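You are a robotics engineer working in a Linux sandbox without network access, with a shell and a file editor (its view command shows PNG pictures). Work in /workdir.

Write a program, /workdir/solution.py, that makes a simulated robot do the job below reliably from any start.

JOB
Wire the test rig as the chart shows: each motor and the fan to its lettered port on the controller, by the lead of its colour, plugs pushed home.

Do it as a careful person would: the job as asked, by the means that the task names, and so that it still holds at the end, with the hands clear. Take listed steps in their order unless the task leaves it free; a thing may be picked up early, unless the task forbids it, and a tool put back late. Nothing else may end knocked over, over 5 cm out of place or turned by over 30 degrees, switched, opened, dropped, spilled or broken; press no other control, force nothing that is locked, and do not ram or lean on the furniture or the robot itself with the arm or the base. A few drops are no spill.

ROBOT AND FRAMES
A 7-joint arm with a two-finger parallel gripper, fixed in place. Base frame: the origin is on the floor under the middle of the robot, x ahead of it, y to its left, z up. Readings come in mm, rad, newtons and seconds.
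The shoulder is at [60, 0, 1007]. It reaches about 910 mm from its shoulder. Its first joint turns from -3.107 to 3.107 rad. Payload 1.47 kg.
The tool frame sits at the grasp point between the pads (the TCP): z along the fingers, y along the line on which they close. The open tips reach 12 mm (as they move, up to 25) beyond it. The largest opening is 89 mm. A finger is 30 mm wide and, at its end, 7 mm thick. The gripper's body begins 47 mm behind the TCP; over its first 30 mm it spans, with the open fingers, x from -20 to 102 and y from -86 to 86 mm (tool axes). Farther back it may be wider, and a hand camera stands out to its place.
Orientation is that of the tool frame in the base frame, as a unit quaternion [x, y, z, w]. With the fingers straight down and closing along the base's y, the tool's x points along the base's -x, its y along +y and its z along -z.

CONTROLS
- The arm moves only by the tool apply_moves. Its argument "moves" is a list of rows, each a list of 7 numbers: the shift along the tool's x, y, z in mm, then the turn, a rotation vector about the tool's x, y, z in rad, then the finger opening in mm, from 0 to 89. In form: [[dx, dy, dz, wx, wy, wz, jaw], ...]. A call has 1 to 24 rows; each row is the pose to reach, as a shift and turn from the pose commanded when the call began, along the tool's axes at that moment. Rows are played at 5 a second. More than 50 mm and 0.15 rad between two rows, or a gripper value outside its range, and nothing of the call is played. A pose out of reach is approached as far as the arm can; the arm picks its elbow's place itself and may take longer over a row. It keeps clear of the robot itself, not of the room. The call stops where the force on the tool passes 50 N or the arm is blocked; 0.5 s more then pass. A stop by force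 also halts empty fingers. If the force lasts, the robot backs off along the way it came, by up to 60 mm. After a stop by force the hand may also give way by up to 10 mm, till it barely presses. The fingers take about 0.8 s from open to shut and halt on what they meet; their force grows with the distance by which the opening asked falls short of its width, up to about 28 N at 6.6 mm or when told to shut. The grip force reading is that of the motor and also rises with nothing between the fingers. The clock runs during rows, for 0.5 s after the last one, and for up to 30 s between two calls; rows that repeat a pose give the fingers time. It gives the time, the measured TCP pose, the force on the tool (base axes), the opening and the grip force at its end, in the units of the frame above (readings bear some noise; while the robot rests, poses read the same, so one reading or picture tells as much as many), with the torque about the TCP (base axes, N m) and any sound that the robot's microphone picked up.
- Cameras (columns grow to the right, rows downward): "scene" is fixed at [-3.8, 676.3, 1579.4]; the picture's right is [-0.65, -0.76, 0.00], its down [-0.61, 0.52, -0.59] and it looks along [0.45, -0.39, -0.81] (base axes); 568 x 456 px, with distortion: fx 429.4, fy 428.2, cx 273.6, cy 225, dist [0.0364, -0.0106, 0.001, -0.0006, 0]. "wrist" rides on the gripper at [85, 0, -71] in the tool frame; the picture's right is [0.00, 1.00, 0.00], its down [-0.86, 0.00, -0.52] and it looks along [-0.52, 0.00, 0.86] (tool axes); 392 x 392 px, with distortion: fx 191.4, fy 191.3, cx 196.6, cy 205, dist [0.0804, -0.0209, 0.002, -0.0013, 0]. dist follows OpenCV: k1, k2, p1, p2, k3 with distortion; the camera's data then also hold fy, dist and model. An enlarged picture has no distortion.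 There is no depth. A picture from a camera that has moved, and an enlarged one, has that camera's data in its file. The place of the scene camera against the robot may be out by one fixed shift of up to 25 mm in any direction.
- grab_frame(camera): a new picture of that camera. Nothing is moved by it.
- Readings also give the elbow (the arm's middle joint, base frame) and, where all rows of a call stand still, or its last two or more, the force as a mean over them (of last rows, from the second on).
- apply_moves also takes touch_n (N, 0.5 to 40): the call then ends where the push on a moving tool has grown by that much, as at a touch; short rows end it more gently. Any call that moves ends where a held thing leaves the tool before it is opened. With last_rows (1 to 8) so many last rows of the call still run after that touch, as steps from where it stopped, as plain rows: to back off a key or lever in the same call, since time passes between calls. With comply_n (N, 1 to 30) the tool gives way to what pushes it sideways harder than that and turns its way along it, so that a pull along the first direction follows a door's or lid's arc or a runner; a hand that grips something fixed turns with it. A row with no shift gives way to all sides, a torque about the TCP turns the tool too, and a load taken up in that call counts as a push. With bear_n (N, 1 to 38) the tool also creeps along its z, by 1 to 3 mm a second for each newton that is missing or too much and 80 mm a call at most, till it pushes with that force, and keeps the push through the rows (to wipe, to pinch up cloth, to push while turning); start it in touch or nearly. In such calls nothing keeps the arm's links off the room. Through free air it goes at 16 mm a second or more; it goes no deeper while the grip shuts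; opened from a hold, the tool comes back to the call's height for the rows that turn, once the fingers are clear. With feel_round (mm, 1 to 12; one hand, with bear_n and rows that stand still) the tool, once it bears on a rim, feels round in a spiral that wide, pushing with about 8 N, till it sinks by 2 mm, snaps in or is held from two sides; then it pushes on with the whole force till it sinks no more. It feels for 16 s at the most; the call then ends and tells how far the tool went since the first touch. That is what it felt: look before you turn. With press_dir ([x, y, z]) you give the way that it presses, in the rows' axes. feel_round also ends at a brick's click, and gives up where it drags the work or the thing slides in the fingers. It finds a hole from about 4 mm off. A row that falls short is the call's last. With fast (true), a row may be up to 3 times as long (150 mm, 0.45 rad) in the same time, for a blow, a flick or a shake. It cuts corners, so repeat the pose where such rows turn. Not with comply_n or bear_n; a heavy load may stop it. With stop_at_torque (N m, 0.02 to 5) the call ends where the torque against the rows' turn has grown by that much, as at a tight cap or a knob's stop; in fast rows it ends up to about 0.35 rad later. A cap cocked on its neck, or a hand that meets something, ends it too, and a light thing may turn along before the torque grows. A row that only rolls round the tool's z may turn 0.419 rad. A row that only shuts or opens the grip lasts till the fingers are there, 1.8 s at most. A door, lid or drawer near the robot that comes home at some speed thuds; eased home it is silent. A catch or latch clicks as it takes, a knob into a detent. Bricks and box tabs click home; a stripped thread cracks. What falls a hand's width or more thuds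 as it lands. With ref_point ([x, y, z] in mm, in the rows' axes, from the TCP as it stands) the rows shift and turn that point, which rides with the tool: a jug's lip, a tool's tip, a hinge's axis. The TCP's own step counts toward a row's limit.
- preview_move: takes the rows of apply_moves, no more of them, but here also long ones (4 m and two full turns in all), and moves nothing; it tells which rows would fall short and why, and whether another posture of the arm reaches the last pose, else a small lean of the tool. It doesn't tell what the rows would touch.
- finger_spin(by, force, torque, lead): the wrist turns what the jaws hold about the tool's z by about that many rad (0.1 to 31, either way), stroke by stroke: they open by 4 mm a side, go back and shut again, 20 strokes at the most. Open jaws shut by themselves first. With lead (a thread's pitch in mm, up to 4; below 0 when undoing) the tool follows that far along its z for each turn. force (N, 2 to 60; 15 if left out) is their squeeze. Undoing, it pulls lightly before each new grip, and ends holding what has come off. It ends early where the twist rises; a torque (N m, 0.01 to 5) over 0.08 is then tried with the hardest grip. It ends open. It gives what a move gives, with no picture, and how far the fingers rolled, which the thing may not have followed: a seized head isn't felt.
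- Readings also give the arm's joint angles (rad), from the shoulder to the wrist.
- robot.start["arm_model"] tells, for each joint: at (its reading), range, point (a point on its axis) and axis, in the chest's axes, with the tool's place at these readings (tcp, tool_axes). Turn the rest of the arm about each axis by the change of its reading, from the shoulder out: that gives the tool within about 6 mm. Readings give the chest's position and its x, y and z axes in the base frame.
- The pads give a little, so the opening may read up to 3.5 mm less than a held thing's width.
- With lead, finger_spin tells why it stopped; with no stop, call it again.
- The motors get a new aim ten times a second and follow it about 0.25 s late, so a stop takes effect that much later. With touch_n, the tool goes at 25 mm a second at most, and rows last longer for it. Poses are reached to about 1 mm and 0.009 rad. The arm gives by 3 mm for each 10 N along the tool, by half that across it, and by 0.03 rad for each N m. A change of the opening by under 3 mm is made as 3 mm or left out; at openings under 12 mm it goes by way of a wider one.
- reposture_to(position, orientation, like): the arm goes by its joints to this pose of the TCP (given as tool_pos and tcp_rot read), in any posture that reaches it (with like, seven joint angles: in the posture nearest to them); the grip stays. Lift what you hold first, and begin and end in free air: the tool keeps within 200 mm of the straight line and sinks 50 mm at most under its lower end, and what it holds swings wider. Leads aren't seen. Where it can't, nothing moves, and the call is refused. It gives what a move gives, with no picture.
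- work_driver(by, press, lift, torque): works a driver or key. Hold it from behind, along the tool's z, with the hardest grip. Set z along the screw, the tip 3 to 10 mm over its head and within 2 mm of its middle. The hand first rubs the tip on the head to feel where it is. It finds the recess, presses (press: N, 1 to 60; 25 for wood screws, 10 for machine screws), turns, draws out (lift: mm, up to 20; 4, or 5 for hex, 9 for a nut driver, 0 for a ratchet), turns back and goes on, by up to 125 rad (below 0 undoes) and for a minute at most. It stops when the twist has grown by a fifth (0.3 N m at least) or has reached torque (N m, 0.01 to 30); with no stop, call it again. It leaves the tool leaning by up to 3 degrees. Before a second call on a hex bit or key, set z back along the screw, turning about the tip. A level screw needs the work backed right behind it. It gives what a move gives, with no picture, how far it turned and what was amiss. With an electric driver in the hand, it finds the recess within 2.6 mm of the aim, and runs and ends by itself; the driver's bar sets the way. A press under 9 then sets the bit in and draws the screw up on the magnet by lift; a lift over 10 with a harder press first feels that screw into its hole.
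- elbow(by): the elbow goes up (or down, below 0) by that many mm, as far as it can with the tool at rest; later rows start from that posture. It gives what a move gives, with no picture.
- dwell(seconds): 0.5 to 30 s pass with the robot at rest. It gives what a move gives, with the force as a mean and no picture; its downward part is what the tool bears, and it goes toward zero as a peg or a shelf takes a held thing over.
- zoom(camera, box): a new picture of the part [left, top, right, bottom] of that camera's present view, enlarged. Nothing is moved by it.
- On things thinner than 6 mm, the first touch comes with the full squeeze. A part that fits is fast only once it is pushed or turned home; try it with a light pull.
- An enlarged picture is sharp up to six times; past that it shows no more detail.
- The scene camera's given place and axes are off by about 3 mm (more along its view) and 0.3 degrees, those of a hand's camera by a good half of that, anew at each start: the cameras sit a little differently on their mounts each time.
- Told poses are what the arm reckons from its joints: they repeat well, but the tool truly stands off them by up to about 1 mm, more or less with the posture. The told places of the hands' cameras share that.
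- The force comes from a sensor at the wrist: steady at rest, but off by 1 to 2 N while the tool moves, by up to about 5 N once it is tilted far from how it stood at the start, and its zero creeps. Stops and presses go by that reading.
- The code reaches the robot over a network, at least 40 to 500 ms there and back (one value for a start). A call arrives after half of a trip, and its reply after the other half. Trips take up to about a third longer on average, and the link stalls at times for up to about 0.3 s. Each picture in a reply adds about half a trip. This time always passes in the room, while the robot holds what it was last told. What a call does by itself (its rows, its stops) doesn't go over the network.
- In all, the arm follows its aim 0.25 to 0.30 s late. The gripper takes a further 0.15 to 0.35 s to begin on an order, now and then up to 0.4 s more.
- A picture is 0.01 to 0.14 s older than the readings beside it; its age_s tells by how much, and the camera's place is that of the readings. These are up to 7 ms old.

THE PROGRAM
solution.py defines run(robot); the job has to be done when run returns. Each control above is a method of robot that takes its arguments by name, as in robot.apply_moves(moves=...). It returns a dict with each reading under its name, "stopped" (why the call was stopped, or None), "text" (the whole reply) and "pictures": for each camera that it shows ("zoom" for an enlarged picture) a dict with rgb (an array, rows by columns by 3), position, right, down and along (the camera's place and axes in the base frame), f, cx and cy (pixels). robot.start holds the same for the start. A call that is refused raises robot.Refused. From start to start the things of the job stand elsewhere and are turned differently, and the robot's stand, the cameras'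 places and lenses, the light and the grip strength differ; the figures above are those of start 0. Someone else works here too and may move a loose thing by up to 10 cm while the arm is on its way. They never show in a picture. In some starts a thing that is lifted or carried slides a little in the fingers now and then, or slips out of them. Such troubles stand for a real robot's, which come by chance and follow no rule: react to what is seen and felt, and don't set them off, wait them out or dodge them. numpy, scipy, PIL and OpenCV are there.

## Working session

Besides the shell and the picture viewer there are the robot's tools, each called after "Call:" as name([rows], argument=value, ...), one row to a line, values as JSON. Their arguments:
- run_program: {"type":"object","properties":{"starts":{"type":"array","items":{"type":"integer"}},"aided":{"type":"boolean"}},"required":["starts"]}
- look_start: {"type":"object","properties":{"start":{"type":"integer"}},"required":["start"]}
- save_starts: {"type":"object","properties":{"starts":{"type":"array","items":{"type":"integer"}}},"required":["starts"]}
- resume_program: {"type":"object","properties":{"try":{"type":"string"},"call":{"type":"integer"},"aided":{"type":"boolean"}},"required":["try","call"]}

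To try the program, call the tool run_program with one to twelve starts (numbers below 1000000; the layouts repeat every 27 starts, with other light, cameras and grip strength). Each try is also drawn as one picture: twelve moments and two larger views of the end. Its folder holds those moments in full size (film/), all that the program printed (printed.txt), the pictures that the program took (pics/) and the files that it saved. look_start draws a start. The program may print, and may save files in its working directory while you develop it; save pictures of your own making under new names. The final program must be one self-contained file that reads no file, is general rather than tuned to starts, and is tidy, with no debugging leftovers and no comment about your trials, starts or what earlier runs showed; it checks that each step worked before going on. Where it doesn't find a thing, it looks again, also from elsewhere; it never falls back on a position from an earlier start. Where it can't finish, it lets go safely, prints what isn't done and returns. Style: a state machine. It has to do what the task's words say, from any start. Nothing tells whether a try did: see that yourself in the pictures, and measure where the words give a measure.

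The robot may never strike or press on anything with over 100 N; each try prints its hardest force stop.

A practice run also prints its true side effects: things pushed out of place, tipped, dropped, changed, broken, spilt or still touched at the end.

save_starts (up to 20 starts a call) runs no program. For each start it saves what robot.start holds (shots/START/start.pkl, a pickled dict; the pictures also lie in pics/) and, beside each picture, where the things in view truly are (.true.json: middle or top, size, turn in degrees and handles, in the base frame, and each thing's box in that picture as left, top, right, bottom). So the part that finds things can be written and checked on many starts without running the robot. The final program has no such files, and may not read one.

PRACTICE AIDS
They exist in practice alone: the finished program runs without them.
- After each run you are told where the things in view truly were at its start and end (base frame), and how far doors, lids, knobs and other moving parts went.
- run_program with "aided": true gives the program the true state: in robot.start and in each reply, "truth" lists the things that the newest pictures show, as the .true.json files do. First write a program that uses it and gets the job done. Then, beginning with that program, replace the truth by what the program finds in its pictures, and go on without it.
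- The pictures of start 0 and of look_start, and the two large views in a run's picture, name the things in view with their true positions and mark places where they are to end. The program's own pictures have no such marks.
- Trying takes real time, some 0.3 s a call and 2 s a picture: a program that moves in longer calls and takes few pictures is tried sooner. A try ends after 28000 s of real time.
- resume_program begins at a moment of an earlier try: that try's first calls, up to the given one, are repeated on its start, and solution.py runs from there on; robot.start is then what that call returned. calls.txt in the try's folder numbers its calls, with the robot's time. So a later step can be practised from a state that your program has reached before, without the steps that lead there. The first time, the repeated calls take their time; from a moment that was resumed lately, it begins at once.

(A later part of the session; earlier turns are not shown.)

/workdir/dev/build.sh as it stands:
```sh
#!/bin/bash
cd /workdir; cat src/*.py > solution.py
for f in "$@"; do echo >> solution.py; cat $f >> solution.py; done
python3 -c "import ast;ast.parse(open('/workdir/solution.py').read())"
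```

```bash
cd /workdir && cat src/30_plug.py src/35_map.py
```

```text
# ---------------------------------------------------------------- fitting outlines

@dataclass
class Part:
    """A convex piece of a thing: the hull of the vertices, grown by the radius."""
    vertices: np.ndarray
    radius: float = 0.0
    colour: str = ""

    @property
    def box(self):
        return np.column_stack([self.vertices.min(0) - self.radius, self.vertices.max(0) + self.radius]).ravel()

    def contour(self, eye):
        """Points along the outline as seen from the eye, the outward direction at each, and its weight."""
        middle = self.vertices.mean(0)
        sight = unit(middle - eye)
        rays = self.vertices - eye
        flat = rays @ linalg.null_space(sight[None]) / (rays @ sight)[:, None]
        ring = self.vertices[cv2.convexHull(flat.astype(np.float32) * 1000, returnPoints=False).ravel()]
        samples = []
        for start, end in zip(ring, np.roll(ring, 1, axis=0)):
            normal = np.cross(end - start, unit(start - eye))
            count = int(np.linalg.norm(normal) / 0.8)
            normal = unit(normal) * np.sign(normal @ (start - middle))
            if count > 2:
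                points = np.linspace(start, end, count + 1)[1:-1] + normal * self.radius
                samples += [[*point, *normal, count ** -0.5] for point in points]
        return np.reshape(samples, (-1, 7))


def plug_parts(colour, square):
    tip, wide, high = (22, 3.15, 3.15) if square else (21, 6, 2.5)
    shoulder = corners((tip - 1, tip - 1, -wide, wide, -high, high))
    return [Part(corners((-10.8, 10.8, -7.8, 7.8, -4.8, 4.8)), 1.2, colour),
            Part(corners((12, tip - 1, -wide, wide, -high, high))),
            Part(np.vstack([shoulder, corners((tip, tip, 1 - wide, wide - 1, 1 - high, high - 1))]))]


def finger_parts(opening):
    parts = []
    for side, (inner, outer, length, tip) in itertools.product((-1, 1), ((0, 2, 15, 23), (2, 7, 16, 24))):
        span = side * (opening / 2 + np.array([inner, outer]))
        rounded = [corners((-length + cut, length - cut, *span, -14, tip - 1 + cut)) for cut in (0, 1)]
        parts.append(Part(np.vstack(rounded), 0, "black"))
    return parts


class Outline:
    """Fits the outline of a thing to a picture.

    Screens are boxes in the thing's axes that hide what is behind them; masked pixels are left out."""

    step = 0.1

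    def __init__(self, view, parts, screens=(), mask=False):
        self.view, self.parts, self.screens = view, parts, list(screens)
        self.mask = np.zeros(view.shape, np.uint8) | mask
        smooth, bench = cv2.GaussianBlur(view.rgb, (0, 0), 0.8), bench_colour(view.rgb)
        self.colour = log_colour(smooth) - bench
        self.shades = np.sqrt((smooth + 4) / np.exp(bench[2]))
        self.covers = {part.colour: tint(self.colour, part.colour).astype(np.float32) for part in parts if part.colour}

    def profiles(self, pose, reach, blur):
        """For points on the outline: how a change of pose moves each along its normal, its weight,
        the contrast along that normal, and how far the part's colour ends there."""
        eye = apply(inverse(pose), self.view.origin)
        places = np.arange(-round(reach / self.step), round(reach / self.step) + 1) * self.step
        found = []
        for part in self.parts:
            samples = part.contour(eye)
            sight = samples[:, None, :3] + unit(eye - samples[:, :3])[:, None] * np.geomspace(0.3, 30, 14)[:, None]
            others = self.screens + [other.box for other in self.parts if other is not part]
            samples = samples[box_distance(sight, others).min(1, initial=1) > 0]
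            points, normals = samples[:, :3], samples[:, 3:6]
            if not len(points):
                continue
            pixels = self.view.project(apply(pose, points[:, None] + places[:, None] * normals[:, None]))
            pixels = pixels.astype(np.float32)
            shades = cv2.remap(self.shades, pixels, None, cv2.INTER_LINEAR)
            slope = ndimage.gaussian_filter1d(shades, blur / self.step, axis=1, order=1, mode="nearest")
            contrast = np.linalg.norm(slope, axis=-1) * max(blur, 0.25) / self.step * 2.5
            ending = np.full(contrast.shape, 0.5)
            if part.colour:
                covered = cv2.remap(self.covers[part.colour], pixels, None, cv2.INTER_LINEAR)
                ending = ndimage.correlate1d(covered, np.repeat([1, 0, -1], (6, 7, 6)) / 6, mode="nearest")
            masked = cv2.remap(self.mask, pixels, None, cv2.INTER_NEAREST) > 0
            weights = samples[:, 6] * np.where(masked[:, len(places) // 2], 0.1, 1)
            contrast *= self.view.inside(pixels, 4 + 3 * blur) & ~masked
            found.append((np.hstack([normals, np.cross(points, normals)]), weights, contrast, ending))
        return places, *map(np.concatenate, zip(*found))

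    def search(self, pose, reach, turns):
        """The best of the pose's turned variants, shifted across the line of sight by up to reach."""
        results = []
        for vector in turns:
            variant = pose @ make_pose(turn(vector))
            places, slopes, weights, contrast, ending = self.profiles(variant, 1.5 * reach + 1, 0.3)
            strength = np.tanh(contrast / 0.12) * (1 + ending) - 0.7 * np.tanh(ndimage.uniform_filter1d(contrast, 25) / 0.12)
            across = linalg.null_space(apply(inverse(variant), self.view.origin)[None]).T
            shifts = np.array(list(itertools.product(np.arange(-reach, reach + 0.1, 0.25), repeat=2))) @ across
            columns = np.round((shifts @ slopes[:, :3].T - places[0]) / self.step).astype(int)
            scores = strength[np.arange(len(weights)), columns] @ weights / weights.sum()
            scores -= 0.03 * np.linalg.norm(shifts, axis=1) / reach + 0.1 * np.linalg.norm(vector)
            results.append((scores.max(), variant @ make_pose(position=shifts[np.argmax(scores)])))
        return max(results, key=lambda result: result[0])[1]

    def refine(self, pose, spread):
        """The pose drawn onto the nearest edges, and the share of the outline that has one.

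        spread tells how far it may be off along and about its own axes."""
        stiffness = np.diag(1 / np.square(spread))
        start, change = pose, np.zeros(6)
        for reach in (0.9, 0.7, 0.5, 0.4, 0.35):
            places, slopes, weights, contrast, ending = self.profiles(pose, reach + 1, 0.1)
            best = np.argmax(contrast * (1.2 + ending) * np.exp(-0.5 * (places / reach) ** 2), axis=1)
            peak = contrast[np.arange(len(best)), best]
            bump = np.maximum(contrast - 0.6 * peak[:, None], 0) * (abs(places - places[best, None]) < 0.45) + 1e-9
            offsets, sure = bump @ places / bump.sum(1), ramp(peak, 0.03, 0.12)
            update = np.zeros(6)
            for tolerance in np.geomspace(reach, reach / 3, 4):
                trust = weights * sure / (1 + ((offsets - slopes @ update) / tolerance) ** 2) / 0.2 ** 2
                update = np.linalg.solve(slopes.T * trust @ slopes + stiffness,
                                         slopes.T * trust @ offsets - stiffness @ change)
            change += update
            pose = start @ make_pose(turn(change[3:]), change[:3])
        return pose, np.average(sure * (abs(offsets - slopes @ update) < 0.25), weights=weights)

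    def shows_colour(self, pose):
        """Whether much of the first part is nearer to its own colour than to that of any other lead."""
        chroma = self.colour[self.view.outline(apply(pose, self.parts[0].vertices)) & (self.mask == 0)][:, :2]
        nearest = np.linalg.norm(chroma[:, None] - 0.8 * np.array(list(CHROMA.values())), axis=-1).argmin(1)
        return np.sum(nearest == list(CHROMA).index(self.parts[0].colour)) > 0.35 * len(chroma)

    def fit_plug(self, pose, reach, swings, spread):
        """Pose of a plug near the given one, and how well it matches.

        swings are the turns to try, in order, as (axis, degrees either way)."""
        for axis, swing in swings:
            angles = np.radians(np.arange(-swing, swing + 1, 3 if axis else 6))
            pose = self.search(pose, reach, np.outer(angles, np.eye(3)[axis]))
            reach = min(reach, 3)
        pose, match = self.refine(pose, spread)
        return pose, match * self.shows_colour(pose)

    def find_plug(self, guesses, reach, swings, spread):
        """The best fit that any of the guesses leads to, or None; each is a pose and its handicap."""
        best, best_match = None, 0.63
        for guess, handicap in guesses:
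            if best_match + handicap < 0.88:
                pose, match = self.fit_plug(guess, reach, swings, spread)
                if match - handicap > best_match:
                    best, best_match = pose, match - handicap
        return best


# ---------------------------------------------------------------- the plan of the bench

def disc(radius):
    return cv2.getStructuringElement(cv2.MORPH_ELLIPSE, (2 * radius + 1,) * 2)


def patch(*boxes):
    """Points spread over flat boxes (x0, x1, y0, y1)."""
    return np.array([point for x0, x1, y0, y1 in boxes for point in itertools.product(
        np.linspace(x0, x1, int((x1 - x0) / 3.5) + 1), np.linspace(y0, y1, int((y1 - y0) / 3.5) + 1))])


class Plan:
    """The bench from above in rig axes, one cell to the mm, pieced together from pictures."""

    xs = np.arange(BENCH[0], BENCH[1] + 40.0)
    ys = np.arange(BENCH[2] - 60, BENCH[3] + 0.0)

    def __init__(self, rig, sockets):
        self.rig, self.sockets = rig, sockets
        self.colour = np.zeros((len(self.ys), len(self.xs), 3), np.float32)
        self.known = np.zeros(self.colour.shape[:2], bool)
        self.fresh = self.known.copy()
        self.bulk = self.heights = None

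    def cells(self, box):
        return (slice(*np.searchsorted(self.ys, box[2:4])), slice(*np.searchsorted(self.xs, box[0:2])))

    def sample(self, layer, points):
        column = np.clip(np.round(points[..., 0] - self.xs[0]).astype(int), 0, len(self.xs) - 1)
        row = np.clip(np.round(points[..., 1] - self.ys[0]).astype(int), 0, len(self.ys) - 1)
        return layer[row, column]

    def fixtures(self):
        """Boxes of the rig and of the plugs that sit in it."""
        seats = [apply(inverse(self.rig), socket.place)[0] for socket in self.sockets if socket.filled]
        return rig_boxes() + [(x - 9, x + 9, -33, 0, 34, 46) for x in seats]

    def paint(self, view, box):
        """Take the part of the bench within the box from this picture."""
        rows, columns = self.cells(box)
        frame = shifted(self.rig, 5 * UP)
        colours, seen = view.rectify(frame, self.xs[columns], self.ys[rows])
        shadow = view.outline_boxes(self.rig, np.add(self.fixtures(), (-3, 3, -1.5, 3, 0, 2)))
        free = view.rectify(frame, self.xs[columns], self.ys[rows], shadow)[1]
        colours = (log_colour(colours) - bench_colour(view.rgb)) * free[..., None]
        self.colour[rows, columns][seen] = colours[seen]
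        self.known[rows, columns] |= seen
        self.fresh[rows, columns] |= seen
        self.bulk = self.find_bulk()
        self.heights = self.find_heights()

    def find_bulk(self):
        """Mask of the large things that stand on the bench, such as the chart."""
        foreign = (np.linalg.norm(self.colour[..., :2], axis=-1) > 0.15) | (self.colour[..., 2] < -0.8)
        foreign[self.ys < BENCH[2] + 5] = False
        solid = cv2.morphologyEx((foreign | ~self.known).astype(np.uint8), cv2.MORPH_CLOSE, disc(1))
        core = cv2.morphologyEx(solid, cv2.MORPH_OPEN, disc(18))
        return (cv2.dilate(core, disc(5)) > 0) & (solid > 0) & (self.ys[:, None] > BENCH[2])

    def find_heights(self):
        """Height of all that the hand has to keep clear of; large things are taken to be steep."""
        padded = np.pad(self.bulk, 1, mode="edge")
        heights = np.minimum(ndimage.distance_transform_edt(padded, sampling=(2, 8))[1:-1, 1:-1], 280)
        heights[self.ys < 150] = np.minimum(heights[self.ys < 150], 50)
        heights[:, self.xs > BENCH[1]] = 1000
        for box in self.fixtures():
            heights[self.cells(box)] = np.maximum(heights[self.cells(box)], box[5])
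        return heights.astype(np.float32)

    def layer(self, name):
        """How far each cell shows the colour. The fringe of a blue thing would pass for white."""
        cover = tint(self.colour, name).astype(np.float32) * ~self.bulk
        if name == "white":
            cover *= 1 - cv2.dilate(tint(self.colour, "blue").astype(np.float32), disc(2))
        cover[self.ys < BENCH[2] - (2 if name in ("white", "black") else 25)] = 0
        return cover

    def clutter(self, name):
        """How far each cell is taken up by a lead of another colour."""
        return np.max([self.layer(other) for other in CHROMA if other != name], 0)

    def room(self, name):
        """Distance of each cell from the leads of other colours."""
        return ndimage.distance_transform_edt(cv2.blur(self.clutter(name), (5, 5)) < 0.4)

    def cable(self, name):
        """Mask of what shows of a lead, short of the bench's pale edge."""
        return (cv2.blur(self.layer(name), (3, 3)) > 0.5) & self.fresh & (self.ys[:, None] > BENCH[2] + 20)

    def snags(self, name):
        """Places where a lead runs up to a large thing, under whose edge it may be caught."""
        gap = ndimage.distance_transform_edt(~self.bulk)
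        pieces, count = ndimage.label(self.cable(name) & (gap > 3), np.ones((3, 3)))
        long = 1 + np.flatnonzero(ndimage.maximum(gap, pieces, np.arange(1, count + 1)) > 40)
        rows, columns = np.nonzero(np.isin(pieces, long) & (gap < 8))
        return np.column_stack([self.xs[columns], self.ys[rows], np.zeros(len(rows))])

    def chart_foot(self, place):
        """The chart's front corner near a place and the way along its foot from there, or None."""
        inward = -np.sign(place[0])
        mask = self.bulk & self.fresh & (self.ys[:, None] > 0) & (abs(self.xs - place[0]) < 200)
        front = np.column_stack([self.xs, self.ys[mask.argmax(0)], 0 * self.xs])[mask.any(0)]
        inner = front[inward * (front[:, 0] - place[0]) > 50]
        if len(inner) < 100:
            return None
        slope, offset = stats.siegelslopes(inner[:, 1], inner[:, 0])
        foot = front[abs(front[:, :2] @ (-slope, 1) - offset) < 4]
        return (foot[np.argmin(inward * foot[:, 0])], inward * unit([1, slope, 0])) if len(foot) > 100 else None

    def plugs(self, name):
        """Poses of the loose plugs of a colour in the fresh part of the plan, the likeliest first."""
        own, black, white = self.layer(name), tint(self.colour, "black"), tint(self.colour, "white")
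        core = (cv2.blur(own, (11, 11)) > 0.72) & self.fresh & (self.ys[:, None] > BENCH[2] - 10)
        rows, columns = np.nonzero(core[::2, ::2])
        spots = np.column_stack([self.xs[2 * columns], self.ys[2 * rows]])
        headings = np.radians(np.arange(0, 360, 6))
        spins = np.array([turn(UP * heading)[:2, :2] for heading in headings])

        def mean(layer, *boxes):
            offsets = np.einsum("hij,pj->hpi", spins, patch(*boxes))
            return self.sample(layer, spots[:, None, None] + offsets).mean(-1)

        body = mean(own, (-10.5, 10.5, -5.5, 5.5)) * (0.75 + 0.25 * mean(own, (-10.5, 10.5, -8, -8), (-10.5, 10.5, 8, 8)))
        around = mean(own, (-12, 12, -15, -15), (-12, 12, 15, 15), (-16, -16, -10, 10), (16, 16, 8, 12), (16, 16, -12, -8))
        tail, nose = mean(black, (-18.5, -15, -1.75, 1.75)), mean(white, (15, 18.5, -1.75, 1.75))
        scores = body * (1 - around) * (0.25 + 0.5 * tail + 0.25 * nose)
        found = []
        while scores.size and scores.max() > 0.5 and len(found) < 4:
            spot, heading = np.unravel_index(np.argmax(scores), scores.shape)
            found.append(self.rig @ make_pose(turn(UP * headings[heading]), (*spots[spot], 6)))
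            scores[np.linalg.norm(spots - spots[spot], axis=1) < 16] = 0
        return found
```

```bash
cd /workdir && cat src/40_arm.py src/50_grasp.py
```

```text
# ---------------------------------------------------------------- the arm

def tool_rotation(heading, pitch=0.0, roll=0.0):
    """Fingers down with the camera toward the heading, then tipped forward and rolled."""
    ahead = level(heading)
    upright = np.column_stack([ahead, np.cross(-UP, ahead), -UP])
    return turn(ahead * roll) @ upright @ turn([0, pitch, 0])


def leaning_rotation(heading, lean):
    """Fingers down with the camera toward the heading, then tipped along a level vector."""
    return turn(np.cross(-UP, lean)) @ tool_rotation(heading)


def heading_and_lean(rotation):
    axis = np.cross(-UP, rotation[:, 2])
    angle = np.arctan2(np.linalg.norm(axis), -rotation[2, 2])
    swing = unit(axis) * angle
    return bearing(turn(-swing) @ rotation[:, 0]), np.cross(swing, -UP)


def finger_boxes(opening):
    """The fingers and their links in tool axes."""
    half = opening / 2
    tip = TIP - 12.5 * ramp(opening, 30, 89) ** 2
    boxes = []
    for inner, outer, length, top, bottom in ((0, 7, 16, -14, 0), (5, 14, 8, -20, -7.5), (0, 18, 14, -46, -38)):
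        for side in (-1, 1):
            span = sorted((side * (half + inner), side * (half + outer)))
            boxes.append((-length, length, *span, top, tip + bottom))
    return boxes


class Arm:
    """The robot's controls, with the commanded tool pose kept in step."""

    def __init__(self, robot):
        self.robot = robot
        self.shoulder = np.add(robot.start["chest position"], robot.start["arm_model"]["point"][1])
        self.popped = False
        self.note(robot.start)
        self.pose = self.measured
        self.jaw = WIDE_OPEN
        self.lens = View(robot.start["pictures"]["wrist"])
        self.mounts = [inverse(self.measured) @ self.lens.pose]
        self.lens_error = np.zeros(3)

    def note(self, reply):
        self.reply = reply
        self.measured = make_pose(Rotation.from_quat(reply["tcp_rot"]).as_matrix(), reply["tool_pos"])
        self.force = np.array(reply["ft_force"], float)
        self.width = reply["gripper_width"]
        self.popped |= "pop" in reply["text"]
        return reply

    @property
    def mount(self):
        """Pose of the wrist camera in tool axes, as a mean over all readings."""
        mean = np.mean(self.mounts, 0)
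        return make_pose(Rotation.from_matrix(mean[:3, :3]).as_matrix(), mean[:3, 3] - self.lens_error)

    def azimuth(self, point):
        return bearing(point - self.shoulder)

    def strain(self, pose):
        """Shoulder-to-wrist distance at a tool pose, and the turn of the last joint."""
        along = pose[:3, 2]
        back = self.shoulder - (pose[:3, 3] - WRIST_LENGTH * along)
        across = back - (back @ along) * along
        stretch = np.hypot(back @ along, np.linalg.norm(across) - WRIST_OFFSET)
        return stretch, np.arctan2(across @ pose[:3, 1], -across @ pose[:3, 0])

    def excess(self, pose, spare=0.0):
        """How far a pose is out of reach."""
        stretch, twist = self.strain(pose)
        return max(0, MIN_STRETCH + spare - stretch, stretch - MAX_STRETCH + spare, 200 * (abs(twist) - MAX_TWIST))

    def reaches(self, pose, spare=0.0):
        return self.excess(pose, spare) == 0

    def stance(self, position, heading):
        """The most upright pose that reaches the position, or else the one that comes nearest."""
        outward = level(self.azimuth(position))
        poses = (make_pose(leaning_rotation(heading, outward * np.radians(lean)), position)
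                 for lean in sorted(range(-30, 73, 3), key=abs))
        return min(poses, key=lambda pose: self.excess(pose, 15))

    def path(self, waypoints, step, split=1):
        """Poses through the waypoints, split to a row; the hand never turns through the last joint's stop."""
        poses = [self.pose]
        for end in waypoints:
            states = []
            for pose in (poses[-1], end):
                heading, lean = heading_and_lean(pose[:3, :3])
                azimuth = self.azimuth(pose[:3, 3])
                states.append(np.r_[pose[:3, 3], lean, azimuth + wrap(heading - azimuth)])
            change = states[1] - states[0]
            if np.linalg.norm(rotvec(poses[-1][:3, :3].T @ end[:3, :3])) < 0.3:
                change[6] = wrap(change[6])
            rows = max(np.linalg.norm(change[:3]) / step, (np.linalg.norm(change[3:6]) + abs(change[6])) / 0.12)
            for state in np.linspace(states[0], states[0] + change, int(np.ceil(rows * split - 1e-6)) + 1)[1:]:
                poses.append(make_pose(leaning_rotation(state[6], state[3:6]), state[:3]))
        return poses

    def play(self, poses, touch=None):
        """Play the poses as the rows of one call; tells whether the touch came."""
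        steps = [inverse(self.pose) @ pose for pose in poses]
        rows = [[*map(float, step[:3, 3]), *map(float, rotvec(step[:3, :3])), float(self.jaw)] for step in steps]
        reply = self.note(self.robot.apply_moves(moves=rows, **({} if touch is None else {"touch_n": touch})))
        if not reply["stopped"] and "out of reach" not in reply["text"]:
            self.pose = poses[-1]
            return False
        self.pose = self.measured
        if touch is None or "as much as was asked" not in reply["text"]:
            raise Setback(reply["stopped"] or "a pose was out of reach")
        return True

    def move(self, *waypoints, step=45.0, jaw=None, touch=None):
        """Go through the waypoints. With touch, tells whether something was met on the way."""
        if jaw is not None:
            self.jaw = jaw
        poses = self.path(waypoints, step)[1:] or [self.pose]
        return any(self.play(poses[first:first + 24], touch) for first in range(0, len(poses), 24))

    def glide(self, *waypoints):
        """Go through the waypoints so smoothly that a hanging lead does not swing."""
        poses = self.path(waypoints, 45.0, 50)
        times = np.arange(1, 25) / 24
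        shares = times - np.sin(2 * np.pi * times) / (2 * np.pi)
        legs = int(np.ceil(len(poses) / 600))
        for leg in range(legs):
            self.play([poses[round((leg + share) / legs * (len(poses) - 1))] for share in shares])

    def shift(self, vector, **options):
        return self.move(shifted(self.pose, vector), **options)

    def raised(self, pose, height):
        """The pose lifted to a height over the bench, leaning more where it has to."""
        lifted = shifted(pose, UP * max(0, BENCH_Z + height - pose[2, 3]))
        return lifted if self.reaches(lifted) else self.stance(lifted[:3, 3], heading_and_lean(pose[:3, :3])[0])

    def travel(self, pose, **options):
        """Go to the pose by way of a safe height."""
        height = max(SAFE_HEIGHT, self.pose[2, 3] - BENCH_Z, pose[2, 3] - BENCH_Z)
        self.move(self.raised(self.pose, SAFE_HEIGHT), self.raised(pose, min(height, 250)), pose, **options)

    def rise(self, height):
        """Go up to a height over the bench, or as far as the arm will go."""
        if self.pose[2, 3] < BENCH_Z + height - 5:
            with contextlib.suppress(Setback):
                self.move(self.raised(self.pose, height))

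    def swing(self, pose):
        """Take the empty hand to a high pose by the joints, which brings them back from near their stops."""
        self.rise(SWING_HEIGHT)
        like = [self.azimuth(pose[:3, 3]), 0.0, 0.0, 1.8, 0.0, 1.3, float(self.strain(pose)[1])]
        try:
            self.note(self.robot.reposture_to(
                position=pose[:3, 3].tolist(), like=like,
                orientation=Rotation.from_matrix(pose[:3, :3]).as_quat().tolist()))
        except self.robot.Refused:
            self.travel(pose)
        self.pose = self.measured
        if self.reply["stopped"]:
            raise Setback(self.reply["stopped"])

    def feel_in(self, direction):
        """Press along the direction, feeling round for a hole."""
        self.note(self.robot.apply_moves(moves=[[0.0] * 6 + [self.jaw]] * 4, bear_n=18, feel_round=4,
                                         press_dir=(direction @ self.pose[:3, :3]).tolist()))
        self.pose = self.measured

    def picture(self, reply, name):
        view = View(reply["pictures"][name])
        self.mounts.append(inverse(self.measured) @ view.pose)
        view.pose = shifted(view.pose, -self.measured[:3, :3] @ self.lens_error)
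        self.pose = view.pose @ inverse(self.mount)
        padded = [np.add(box, (-3, 3, -2, 3, 0, 3)) for box in finger_boxes(self.width)]
        view.hidden = view.outline_boxes(self.pose, padded + [(-30, 36, -70, 70, -80, -38)])
        return view

    def glance(self):
        """The wrist camera's whole picture."""
        return self.picture(self.robot.grab_frame(camera="wrist"), "wrist")

    def look(self, points):
        """An enlarged wrist picture that shows all the points."""
        self.lens.pose = self.pose @ self.mount
        size = np.array(self.lens.shape[::-1])
        pixels = self.lens.project(points)
        span = int(np.clip(np.ptp(pixels, axis=0).max() / 2, size.min() / 12 + 1, size.min() / 2))
        middle = (pixels.min(0) + pixels.max(0)) / 2
        column, row = np.clip(middle, span, size - span).astype(int).tolist()
        box = [column - span, row - span, column + span, row + span]
        return self.picture(self.robot.zoom(camera="wrist", box=box), "zoom")

    def viewpoint(self, points, eye):
        """The easiest tool pose that shows the points, past the fingers, from near the eye."""
        mount = self.mount
        azimuth = self.azimuth(eye)
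        now = wrap(heading_and_lean(self.pose[:3, :3])[0] - self.azimuth(self.pose[:3, 3]))
        stances = np.radians(list(itertools.product(range(-150, 151, 15), range(-16, 41, 4), range(-12, 13, 12))))
        effort = abs(stances - (now, 0, 0)) @ (0.1, 0.3, 1.0) + abs(stances[:, 0]) * 0.05
        rotations = [tool_rotation(azimuth + turned, pitch, roll) for turned, pitch, roll in stances[np.argsort(effort)]]
        for pull, rise in ((0, 0), (0, 40), (40, 0), (-40, 0), (40, 40), (80, 0), (-40, 60), (80, 60), (130, 0),
                           (130, 60), (-80, 100), (190, 0), (190, 60), (260, 30)):
            origin = eye - pull * level(azimuth) + rise * UP
            for rotation in rotations:
                right, down, along = ((points - origin) @ rotation @ mount[:3, :3]).T
                pose = make_pose(rotation, origin - rotation @ mount[:3, 3])
                if (np.all((down > -1.02 * along) & (down < 0.12 * along) & (abs(right) < 0.98 * along))
                        and pose[2, 3] > BENCH_Z + SAFE_HEIGHT and self.reaches(pose, 20)):
                    return pose
        raise Setback("no place to look from")


# ---------------------------------------------------------------- choosing grasps

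@dataclass
class Grasp:
    """A tool pose to close the fingers at. A firm grasp is good enough to push a plug home."""
    pose: np.ndarray
    opening: float
    firm: bool
    cost: float

    def above(self, height):
        """The pose on the way in: along the fingers for the last 20 mm, straight down before that."""
        return shifted(self.pose, -min(height, 20) * self.pose[:3, 2] + max(height - 20, 0) * UP)


@functools.lru_cache(maxsize=None)
def hand_points(opening):
    """Points over the underside and flanks of the hand and its camera, in tool axes."""
    half = opening / 2
    outlines = (
        (16, ((half, TIP), (half + 7, TIP), (half + 7, -14))),
        (8, ((half + 14, 17), (half + 14, -14), (half + 19, -21))),
        (7, ((half + 19, -21), (half + 31, -31), (half + 44, -35), (half + 53, -42), (50, -70))),
        (26, ((0, -46), (51, -46))), (32, ((51, -46), (51, -100))), (38, ((51, -100), (45, -260))))
    points = []
    for length, outline in outlines:
        for start, end in zip(outline, outline[1:]):
            for y, z in np.linspace(start, end, int(np.hypot(*np.subtract(end, start)) / 5) + 2):
                points += [(x, side * y, z) for x in np.linspace(-length, length, 5) for side in (-1, 1)]
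    for x, z in ((-56, -80), (-38, -80), (50, -106), (76, -76), (96, -63), (104, -75), (111, -88)):
        points += [(x, y, z) for y in (-22, -11, 0, 11, 22)]
    return np.array(points)


def clearance(plan, pose, points, margin=3):
    """Least height of the points over the obstacles within the margin of them."""
    local = apply(inverse(plan.rig) @ pose, points)
    nearby = local[:, None] + np.array([(1, 0, 0), (-1, 0, 0), (0, 1, 0), (0, -1, 0)]) * margin
    heights = plan.sample(plan.heights, nearby).max(1)
    return np.min(local[:, 2] - heights, where=heights > 0, initial=100)


def pinch_pose(centre, heading, pitch, roll, opening, front, floor):
    """Tool pose around a thing, its pads ending front mm ahead of the centre and just over the floor."""
    rotation = tool_rotation(heading, pitch, roll)
    tips = corners((-16, 16, -opening / 2 - 7, opening / 2 + 7, TIP, TIP)) @ rotation.T
    ahead = level(heading)
    conditions = np.array([rotation[:, 1], ahead, UP])
    values = (0, front - (tips @ ahead).max(), floor + 0.5 - centre[2] - tips[:, 2].min())
    return make_pose(rotation, centre + np.linalg.solve(conditions, values))


def on_side(plug):
    return abs(plug[2, 1]) > 1.7 * abs(plug[2, 2])


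def half_height(plug):
    return abs(plug[2, 1:3]) @ (9, 6)


def askew(plug):
    """The roll of a plug that a twist in its lead holds up on one edge; nought if it lies on a face or a flank."""
    roll = wrap(2 * np.arctan2(plug[2, 1], plug[2, 2]) + np.pi * on_side(plug)) / 2
    return roll * (abs(roll) > 0.15)


def plug_grasp(arm, plan, plug, clutter, lean):
    """The best grasp on a plug that lies at this pose, or None.

    clutter is the layer of the other leads; lean is the least pitch, in degrees, that serves at the socket."""
    centre, heading, slope = plug[:3, 3], bearing(plug[:3, 0]), np.arcsin(plug[2, 0])
    floor, skew = max(BENCH_Z, centre[2] - half_height(plug) - 1.5), np.clip(askew(plug), -0.52, 0.52)
    top = np.pad(patch((-12, 12, -7, 7)), ((0, 0), (0, 1)))
    covered = plan.sample(clutter, apply(inverse(plan.rig) @ plug, top)).mean()
    bodies = cv2.morphologyEx(clutter, cv2.MORPH_OPEN, disc(4))
    choices = []
    for opening, backward, pitch, roll, lift in itertools.product(
            (28.0, 24.0), (False, True), (4, 8, 12, 16, 20, 28, 36, -5, -14, -22),
            (0, 5, -5, 10, -10, 14, -14, 18, -18), (0, 4)):
        firm = not (backward or lift or on_side(plug)) and lean <= pitch <= max(lean, 12) and abs(roll) < 6
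        cost = 0.1 * abs(pitch - lean) + 0.3 * abs(roll) + 6 * (not firm) + (opening < 28) + lift / 2 + 40 * covered
        if not (lift and abs(roll) > 5):
            choices.append((cost, firm, opening, backward, np.radians(pitch), np.radians(roll), lift))
    best = None
    for cost, firm, opening, backward, pitch, roll, lift in sorted(choices):
        if best and best.cost <= cost:
            break
        tilt = pitch + (-slope if backward else slope)
        front = 32 * np.cos(tilt) - 7 if pitch > 0.3 else 7.5
        roll += -skew if backward else skew
        pose = pinch_pose(centre, heading + np.pi * backward, tilt, roll, opening, front, floor + lift)
        shallow = max(0, apply(inverse(pose), centre)[2] - 25.5)
        grasp = Grasp(pose, opening, firm, cost + 2 * shallow * bool(skew))
        if abs(roll) > 0.6 or not (arm.reaches(pose) and arm.reaches(grasp.above(90))):
            continue
        if min(clearance(plan, stage, hand_points(opening)) for stage in (pose, grasp.above(20))) < 3:
            continue
        tips = patch((-18, 18, 9.5, opening / 2 + 10), (-18, 18, -opening / 2 - 10, -9.5))
        tips = apply(inverse(plan.rig) @ pose, np.column_stack([tips, np.full(len(tips), TIP)]))
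        for layer, height in ((clutter, 6), (bodies, 13)):
            grasp.cost += 80 * np.mean(plan.sample(layer, tips) * (tips[:, 2] < height))
        best = grasp if best is None or grasp.cost < best.cost else best
    return best


def hanging(rotation, length):
    """For a plug held at this rotation: the way to the tip of the plug that hangs from it, and where that one faces."""
    tail = -rotation[:, 0]
    bend = np.arccos(-tail[2])
    facing = turn(unit(np.cross(tail, -UP)) * bend) @ rotation[:, 2]
    share = bend / (np.pi / 2)
    return 55 * share ** 1.3 * level(bearing(tail)) - (length + 21 - 38 * share ** 2) * UP, facing
```

```bash
cd /workdir && awk 'length>120 {print FILENAME": "FNR": "length}' src/*.py; python3 -m pyflakes --version 2>&1 | head -1; dev/build.sh; python3 - <<'E'
import ast,re
src=open('solution.py').read()
t=ast.parse(src)
names=set()
for n in ast.walk(t):
    if isinstance(n,(ast.FunctionDef,ast.ClassDef)): names.add(n.name)
for n in t.body:
    if isinstance(n,ast.Assign):
        for tt in n.targets:
            for x in ast.walk(tt):
                if isinstance(x,ast.Name): names.add(x.id)
    if isinstance(n,(ast.Import,ast.ImportFrom)):
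        for a in n.names: names.add(a.asname or a.name)
for n in sorted(names):
    c=len(re.findall(r'\b'+n+r'\b',src))
    if c<2: print('unused',n)
# unused locals
for f in ast.walk(t):
    if isinstance(f,ast.FunctionDef):
        st={x.id for x in ast.walk(f) if isinstance(x,ast.Name) and isinstance(x.ctx,ast.Store)}|{a.arg for a in f.args.args}
        ld={x.id for x in ast.walk(f) if isinstance(x,ast.Name) and isinstance(x.ctx,ast.Load)}
        u=st-ld-{'_','self'}
        if u: print(f.name,u)
E
cat dev/rt.py; cat dev/trace.py; cat dev/odd.sh dev/brief.sh
```

```text
src/30_plug.py: 101: 125
src/35_map.py: 126: 122
src/35_map.py: 127: 123
src/40_arm.py: 206: 121
src/60_job.py: 275: 121
src/60_job.py: 570: 122
src/60_job.py: 598: 125
src/60_job.py: 613: 124
python3.13: No module named pyflakes
import pickle
_log=open('log.txt','w',buffering=1)
def log(*a): print(*a,file=_log)
np.set_printoptions(suppress=True,precision=2,linewidth=200)
def dump(view):
    d=dict(view.__dict__); d['rgb']=d['rgb'].astype(np.uint8); return d
def save(name,obj): pickle.dump(obj,open(name+'.pkl','wb'))
def J(a,tag=''): log(tag,'t',a.reply['time'],'q',a.reply['joint angles'],'strain',np.round(a.strain(a.pose),2),'err',np.round(a.measured[:3,3]-a.pose[:3,3],1),'F',a.force,'w',a.width)
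import traceback as _tb
_views=[]
_cur=['']
_jl=open('joints.txt','w',buffering=1)
JOB=[None]
def _fmt(p,job=None):
    q=inverse(JOB[0].rig)@p
    return '(%.1f %.1f %.1f h%.0f u%.0f r%.0f)'%(*q[:3,3],np.degrees(bearing(q[:3,0])),np.degrees(np.arcsin(np.clip(q[2,0],-1,1))),np.degrees(np.arctan2(q[2,1],q[2,2])))
def _pack(view):
    d=dump(view); d['rgb']=cv2.imencode('.png',d['rgb'])[1]; d['hidden']=None; return d
def _wrap(cls,name):
    def deco(f):
        old=getattr(cls,name)
        def new(self,*a,**k): return f(old,self,*a,**k)
        new.__name__=name; setattr(cls,name,new)
    return deco
_ms=[]
@_wrap(Outline,'fit_plug')
def _(old,self,*a):
    r=old(self,*a); _ms.append(r); return r
@_wrap(Outline,'find_plug')
def _(old,self,guesses,*a):
    _ms.clear(); res=old(self,guesses,*a); guess=guesses[0][0]
    pose,m=max(_ms,key=lambda r:r[1]+(r[0] is res)); n=len(_views); _views.append(0); j=JOB[0]
    save('fit%03d'%n,dict(mask=np.packbits(self.mask),view=_pack(self.view),guess=guess,parts=[(p.vertices,p.radius,p.colour) for p in self.parts],args=a,screens=self.screens,pose=pose,seen=m,tool=j.arm.pose))
    r=inverse(j.arm.pose)@pose
    kind='seat' if len(self.parts)==1 else 'held' if self.screens else 'look'
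    log('   fit%03d'%n,kind,'%.2f'%m,_fmt(pose),'moved',np.round((inverse(guess)@pose)[:3,3],1),'intool',np.round(r[:3,3],1),'pitch %.1f roll %.1f'%(np.degrees(np.arctan2(r[2,0],r[0,0])),np.degrees(np.arcsin(r[2,1]))))
    return res
@_wrap(Outline,'refine')
def _(old,self,guess,*a):
    pose,m=old(self,guess,*a)
    if self.parts[0].colour=='black': log('   lens',(inverse(JOB[0].arm.pose)@pose)[:3,3],'%.2f'%m)
    return pose,m
_match=match_socket
def match_socket(view,rig,socket,search):
    spot,score=_match(view,rig,socket,search)
    if search[0]<10 and score<.8: log('   socket',apply(inverse(rig),spot),'%.2f'%score)
    return spot,score
@_wrap(Arm,'note')
def _(old,self,reply):
    if reply.get('stopped') and 'as was asked' not in reply['stopped'] and 'it sank' not in reply['stopped'] or 'heard' in reply['text'] and 'snap' not in reply['text'] or 'out of reach' in reply['text']:
        log('   !!',reply['time'],reply.get('stopped'),[l[:150] for l in reply['text'].split('\n') if 'heard' in l or 'out of reach' in l])
    old(self,reply)
    j=JOB[0]
    print(reply['time'],_cur[0],*reply['joint angles'],'|',*np.round(self.measured[:3,3]),'|',*np.round(self.strain(self.measured),2),'|',*reply['elbow'],'|',*reply['tcp_rot'],file=_jl)
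    if j and _push: _push.append((round(float(-self.force@j.rig[:3,1])),round(float((j.entry(0)-self.measured)[:3,3]@j.rig[:3,1]),1)))
    elif np.linalg.norm(self.force)>12: log('   FORCE',reply['time'],self.force)
    return reply
_push=[]; _felt=[]
@_wrap(Arm,'feel_in')
def _(old,self,d): _felt.append(0); return old(self,d)
@_wrap(Job,'push')
def _(old,self,offset):
    _push.append(0)
    t0=self.arm.reply['time']; _felt.clear()
    try: r=old(self,offset)
    finally: p=_push[2:]+['t%.0f'%(self.arm.reply['time']-t0)]; _push.clear()
    e=self.rig[:3,:3].T@(self.arm.measured-self.entry(0))[:3,3]
    log('   PUSH','HIT' if r else 'MISS','snap' in self.arm.reply['text'],self.lead.colour,'socket',np.round(self.local(self.socket.place),1),'aim',offset,'felt'*len(_felt),'err',np.round(e,1),'F',np.round(self.arm.force@self.rig[:3,:3]),p)
    return r
@_wrap(Job,'close_on')
def _(old,self,p):
    try: old(self,p)
    finally: log('   width',self.arm.width,'tool',_fmt(self.arm.pose))
@_wrap(Job,'__init__')
def _(old,self,robot): old(self,robot); JOB[0]=self
_plans=[]
def _state(old,self):
    _cur[0]=old.__name__
    log('%.0f'%self.arm.reply['time'],old.__name__.upper(),self.lead.colour if self.lead else '')
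    try: r=old(self)
    except Exception as e:
        log('   SETBACK',repr(e)[:200],'' if isinstance(e,Setback) else _tb.format_exc()); raise
    if old.__name__ in('choose','survey','push_back') and self.plan is not None:
        cv2.imwrite('plan%02d.jpg'%len(_plans),np.clip(np.exp(self.plan.colour[::-1,:,2:]+np.stack([self.plan.colour[::-1,:,1]-.35,0*self.plan.colour[::-1,:,0],self.plan.colour[::-1,:,0]+.17],-1)-(self.plan.colour[::-1,:,:2].sum(-1,keepdims=True))/3)*150,0,255).astype(np.uint8)); _plans.append(0)
    if old.__name__=='choose' and self.lead:
        g=self.grasp_on(self.plug) if r==self.pick else None
        log('   plan%02d'%(len(_plans)-1),self.lead.colour,[_fmt(p) for p in self.lead.plugs],*(['take',_fmt(self.plug),'cost %.1f'%g.cost,'firm' if g.firm else 'weak','to %d'%self.local(self.socket.place)[0],{'hoist':'RELAY','draw_clear':'SNAG','tug':'TUG'}.get(self.errand.__name__,'')] if g else []))
    if old.__name__=='lay': log('   spot',_fmt(self.lead.plugs[0]))
    return r
for _n in 'find_rig calibrate read_rig survey choose pick draw_clear tug push_back unhook hoist lay pay_out insert release put_down straighten unplug rake check recover let_go finish'.split(): _wrap(Job,_n)(_state)

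@_wrap(Arm,'travel')
def _(old,self,*a,**k):
    import sys
    if sys._getframe(2).f_code.co_name=='swing': log('   !! reposture refused')
    return old(self,*a,**k)
MAX_SETBACKS=14

@_wrap(Plan,'chart_foot')
def _(old,self,p):
    r=old(self,p); log('   foot',r and (r[0],round(np.degrees(bearing(r[1]))))); return r
#!/bin/bash
# only the rounds that were not plain
/workdir/dev/brief.sh "$@" | grep -vE '^FIND_RIG CALIBRATE READ_RIG SURVEY$' | grep -vE 'n[12] \([^)]*\) [0-9.]+ firm to -?[0-9]+( RELAY HOIST spot\([^)]*\))?( w1[89]\.[0-9])? HITf?$' | grep -vE 'n1  CHECK FINISH$' | cut -c1-${W:-300}
#!/bin/bash
# compact log: states on one line per round
for r in "$@"; do echo "== $r"; python3 - "$r" <<'P'
import sys,re
out='';
for l in open(f'/workdir/runs/{sys.argv[1]}/log.txt'):
    l=l.rstrip(); w=l.split()
    if not w: continue
    if re.match(r'\d+ [A-Z_]+',l):
        if w[1]=='CHOOSE': out+='\n'+w[0]
        elif w[1] not in('PICK','PAY_OUT','RELEASE','INSERT','LAY'): out+=' '+w[1]
    elif w[0].startswith('plan'):
        m=re.search(r'take \((\S+) (\S+) \S+ (h\S+).*cost (.*)',l)
        out+=' %s %s n%d '%(w[0][4:],w[1],l.split(']')[0].count('('))+('(%d %d %s) %s'%(float(m[1]),float(m[2]),m[3],m[4].strip()) if m else '')
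    elif w[0]=='PUSH': out+=' '+w[1]+'f'*('felt' in l)+('' if w[1]=='HIT' and w[2]=='True' else ' '+l[l.index('aim'):])
    elif w[0]=='width' and not 17<float(w[1])<18.7: out+=' w'+w[1]
    elif w[0]=='spot': out+=' spot(%s %s)'%(w[1][1:-2],w[2][:-2])
    elif w[0] in('SETBACK','!!','FORCE','unwind'): out+=' <'+' '.join(w[1:]).replace('Setback(','').replace('None ','').replace('out of reach, approached as far as the arm can','OOR')[:80]+'>'
    elif w[0].startswith('fit') and w[1] in('held','seat') and float(w[2])<.8: out+=' [%s %s %s]'%tuple(w[:3])
print(out.strip())
P
done
```

```bash
cd /workdir && ls runs | tail -30; ls runs/$(ls runs | tail -1) | head -20; grep -h ' seat ' runs/0[234]*/log.txt | awk '{gsub(/\(/,"",$4); print $5}' | python3 -c "
import sys,numpy as np
v=np.array([float(x) for x in sys.stdin])
print(len(v)); h,e=np.histogram(v,np.arange(-16,-10,0.25)); 
for a,b in zip(e,h): print('%.2f'%a,b)"
```

```text
032_start61
032_start62
032_start63
032_start64
032_start66
032_start67
032_start68
032_start69
032_start70
032_start73
032_start77
033_start60
034_start60
035_start60
036_start60
037_start60
038_start60
039_start60
040_start60
040_start74
040_start75
040_start76
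040_start78
040_start79
040_start80
040_start81
040_start82
040_start83
040_start84
040_start87
calls.txt
film
film.png
fit000.pkl
fit001.pkl
fit002.pkl
fit003.pkl
fit004.pkl
fit005.pkl
fit006.pkl
fit007.pkl
fit008.pkl
fit009.pkl
fit010.pkl
fit011.pkl
fit012.pkl
fit013.pkl
fit014.pkl
fit015.pkl
fit016.pkl
1427
-16.00 4
-15.75 1
-15.50 1
-15.25 2
-15.00 0
-14.75 0
-14.50 0
-14.25 4
-14.00 6
-13.75 1
-13.50 8
-13.25 3
-13.00 15
-12.75 29
-12.50 157
-12.25 273
-12.00 474
-11.75 250
-11.50 147
-11.25 22
-11.00 8
-10.75 0
-10.50 0
```

```bash
cd /workdir && grep ' seat ' runs/0[234]*/log.txt | awk '{y=$6; if (y<-13.2) print}' | cut -c1-170 | sed 's#runs/##; s#/log.txt:##'
```

```text
022_start39   fit040 seat 0.00 (79.8 -15.8 39.4 h90 u-0 r0) moved [-1.3  0.2 -0.5] intool [87.8 -4.8 93.2] pitch 22.1 roll -0.0
022_start39   fit041 seat 0.00 (79.3 -13.4 40.5 h90 u0 r0) moved [1.1 0.7 0.6] intool [ 90.2 -34.3  93.8] pitch 22.0 roll -0.1
022_start39   fit042 seat 0.00 (80.7 -13.5 40.6 h90 u0 r0) moved [ 1.  -0.7  0.6] intool [90.6 27.7 93.6] pitch 22.2 roll -0.3
023_start51   fit032 seat 0.81 (-275.0 -13.9 40.3 h90 u-0 r0) moved [1.6 0.  0. ] intool [89.6  2.1 96. ] pitch 22.1 roll -0.4
024_start50   fit134 seat 0.00 (39.5 -14.2 39.1 h90 u-0 r-0) moved [-0.   0.3 -0. ] intool [87.7 -0.7 95.7] pitch 22.1 roll 0.0
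024_start50   fit135 seat 0.00 (39.3 -13.9 39.3 h90 u0 r-0) moved [0.2 0.5 0.2] intool [ 88.4 -31.   95.7] pitch 22.1 roll 0.1
024_start50   fit136 seat 0.00 (39.9 -14.2 39.2 h90 u-0 r-0) moved [-0.  -0.1  0. ] intool [88.5 30.5 94.5] pitch 21.7 roll -0.0
024_start50   fit137 seat 0.00 (81.9 -16.2 39.0 h93 u0 r-0) moved [-1.6 -1.9 -0.8] intool [86.7  0.7 96.4] pitch 22.1 roll -1.2
024_start50   fit138 seat 0.00 (80.2 -15.1 39.5 h93 u-0 r-0) moved [-0.5 -0.3 -0.3] intool [ 87.3 -29.8  94.9] pitch 22.0 roll -1.2
024_start50   fit139 seat 0.00 (80.2 -15.2 39.6 h87 u-0 r0) moved [-0.6 -0.2 -0.2] intool [88.  29.9 95.1] pitch 22.0 roll 0.9
024_start50   fit140 seat 0.41 (185.8 -13.8 39.8 h92 u0 r0) moved [0.7 4.2 0.2] intool [89.  -3.8 95.5] pitch 22.0 roll -0.3
024_start50   fit141 seat 0.39 (186.6 -14.0 40.6 h90 u0 r-0) moved [0.4 3.4 1.1] intool [ 89.2 -33.3  94.8] pitch 21.9 roll 0.3
024_start50   fit142 seat 0.28 (187.7 -13.4 39.5 h95 u0 r0) moved [ 1.1  2.3 -0.1] intool [89.9 26.9 95.3] pitch 21.9 roll -2.4
026_start7   fit012 seat 0.66 (275.0 -13.3 39.9 h91 u-0 r0) moved [ 1.5 -0.  -0. ] intool [90.9 -0.2 91.4] pitch 21.8 roll -0.0
026_start7   fit029 seat 0.90 (364.9 -13.3 38.7 h90 u-0 r0) moved [0.9 0.2 0. ] intool [91.5 -0.1 90.7] pitch 21.8 roll 0.2
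029_start77   fit035 seat 0.33 (270.9 -14.0 40.5 h92 u0 r0) moved [0.7 4.1 0.3] intool [90.  -4.2 94.7] pitch 21.9 roll -0.8
029_start77   fit036 seat 0.17 (274.1 -15.6 40.0 h84 u0 r-0) moved [-0.9  0.9 -0.2] intool [ 86.7 -30.7  94.6] pitch 21.9 roll 2.2
029_start77   fit037 seat 0.16 (270.5 -15.5 38.9 h90 u0 r0) moved [-0.7  4.5 -1.3] intool [87.1 24.1 97.1] pitch 21.9 roll -0.1
029_start77   fit038 seat 0.21 (365.4 -16.1 38.7 h90 u0 r-0) moved [-1.7 -0.2 -0.7] intool [85.1  0.8 95.7] pitch 22.3 roll 0.2
029_start77   fit039 seat 0.21 (369.4 -16.0 37.8 h84 u0 r-0) moved [-1.7 -4.3 -1.6] intool [ 86.7 -26.2  96. ] pitch 21.9 roll 2.2
029_start77   fit040 seat 0.16 (366.1 -15.9 38.9 h96 u0 r0) moved [-1.6 -0.9 -0.5] intool [86.3 31.4 94.5] pitch 21.8 roll -2.2
032_start60   fit139 seat 0.90 (76.9 -13.4 39.2 h80 u-0 r0) moved [0.9 3.2 0.1] intool [91.5 -2.4 91.5] pitch 22.1 roll 3.7
032_start70   fit034 seat 0.00 (79.3 -13.3 40.5 h90 u-0 r-0) moved [1.2 0.5 0.6] intool [90.3 -0.9 91.6] pitch 22.0 roll 0.2
032_start70   fit035 seat 0.00 (79.0 -13.6 40.3 h90 u-0 r-0) moved [0.9 0.8 0.5] intool [ 90.  -32.2  92.4] pitch 22.2 roll -0.4
032_start70   fit036 seat 0.00 (79.8 -15.9 39.2 h90 u-0 r-0) moved [-1.4  0.1 -0.6] intool [88.5 30.2 92.7] pitch 22.0 roll 0.1
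032_start70   fit092 seat 0.89 (189.0 -13.3 39.2 h88 u-0 r-0) moved [1.2 0.8 0.1] intool [90.  -1.7 93.2] pitch 22.0 roll 1.2
039_start60   fit013 seat 0.90 (189.1 -14.0 39.6 h87 u0 r-0) moved [ 0.5  0.9 -0.4] intool [90.3 -1.2 92.9] pitch 21.7 roll 1.3
040_start74   fit074 seat 0.91 (-38.6 -14.2 39.7 h95 u0 r0) moved [ 0.2 -1.4 -0.1] intool [89.1  2.2 94.4] pitch 22.0 roll -2.1
040_start74   fit075 seat 0.91 (-38.8 -14.2 39.7 h95 u0 r0) moved [ 0.2 -1.2 -0. ] intool [88.2  0.8 94.3] pitch 22.0 roll -2.6
```

```bash
cd /workdir && for r in 023_start51:-275 032_start70:189 039_start60:189 026_start7:275 026_start7:364 032_start60:76; do d=${r%%:*}; x=${r##*:}; echo == $r; grep ' seat ' runs/$d/log.txt | awk -v x=$x '{v=substr($4,2)+0; if ((v-x)^2<40) print}' | cut -c1-70; done
```

```text
== 023_start51:-275
   fit032 seat 0.81 (-275.0 -13.9 40.3 h90 u-0 r0) moved [1.6 0.  0. ]
   fit063 seat 0.87 (-274.1 -12.5 40.9 h91 u-0 r-0) moved [ 3.  -0.9  
== 032_start70:189
   fit023 seat 1.00 (189.9 -11.4 39.9 h90 u-0 r-0) moved [ 3.1 -0.1  0
   fit037 seat 0.88 (187.0 -12.9 39.4 h82 u-0 r1) moved [1.6 2.8 0.3] 
   fit092 seat 0.89 (189.0 -13.3 39.2 h88 u-0 r-0) moved [1.2 0.8 0.1]
== 039_start60:189
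   fit013 seat 0.90 (189.1 -14.0 39.6 h87 u0 r-0) moved [ 0.5  0.9 -0.
   fit027 seat 0.92 (190.2 -12.0 40.4 h90 u-0 r-0) moved [ 2.5 -0.2  0
   fit029 seat 1.00 (191.4 -11.9 40.5 h90 u-0 r-0) moved [ 2.6 -1.4  0
== 026_start7:275
   fit011 seat 0.69 (274.9 -13.0 40.0 h91 u-0 r-0) moved [1.8 0.1 0.2]
   fit012 seat 0.66 (275.0 -13.3 39.9 h91 u-0 r0) moved [ 1.5 -0.  -0.
   fit015 seat 0.79 (274.2 -13.2 40.1 h90 u-0 r-0) moved [1.6 0.8 0.2]
== 026_start7:364
   fit029 seat 0.90 (364.9 -13.3 38.7 h90 u-0 r0) moved [0.9 0.2 0. ] 
== 032_start60:76
   fit097 seat 0.85 (80.0 -11.1 40.2 h90 u-0 r0) moved [3.2 0.1 1.1] i
   fit098 seat 0.90 (79.6 -11.2 40.0 h90 u-0 r0) moved [3.1 0.5 1. ] i
   fit126 seat 0.87 (79.9 -11.3 40.1 h90 u-0 r0) moved [3.  0.3 1.1] i
   fit131 seat 0.90 (79.9 -11.4 39.9 h90 u-0 r0) moved [2.9 0.3 0.9] i
   fit134 seat 0.85 (80.0 -11.6 39.8 h90 u-0 r0) moved [2.7 0.1 0.7] i
   fit139 seat 0.90 (76.9 -13.4 39.2 h80 u-0 r0) moved [0.9 3.2 0.1] i
```

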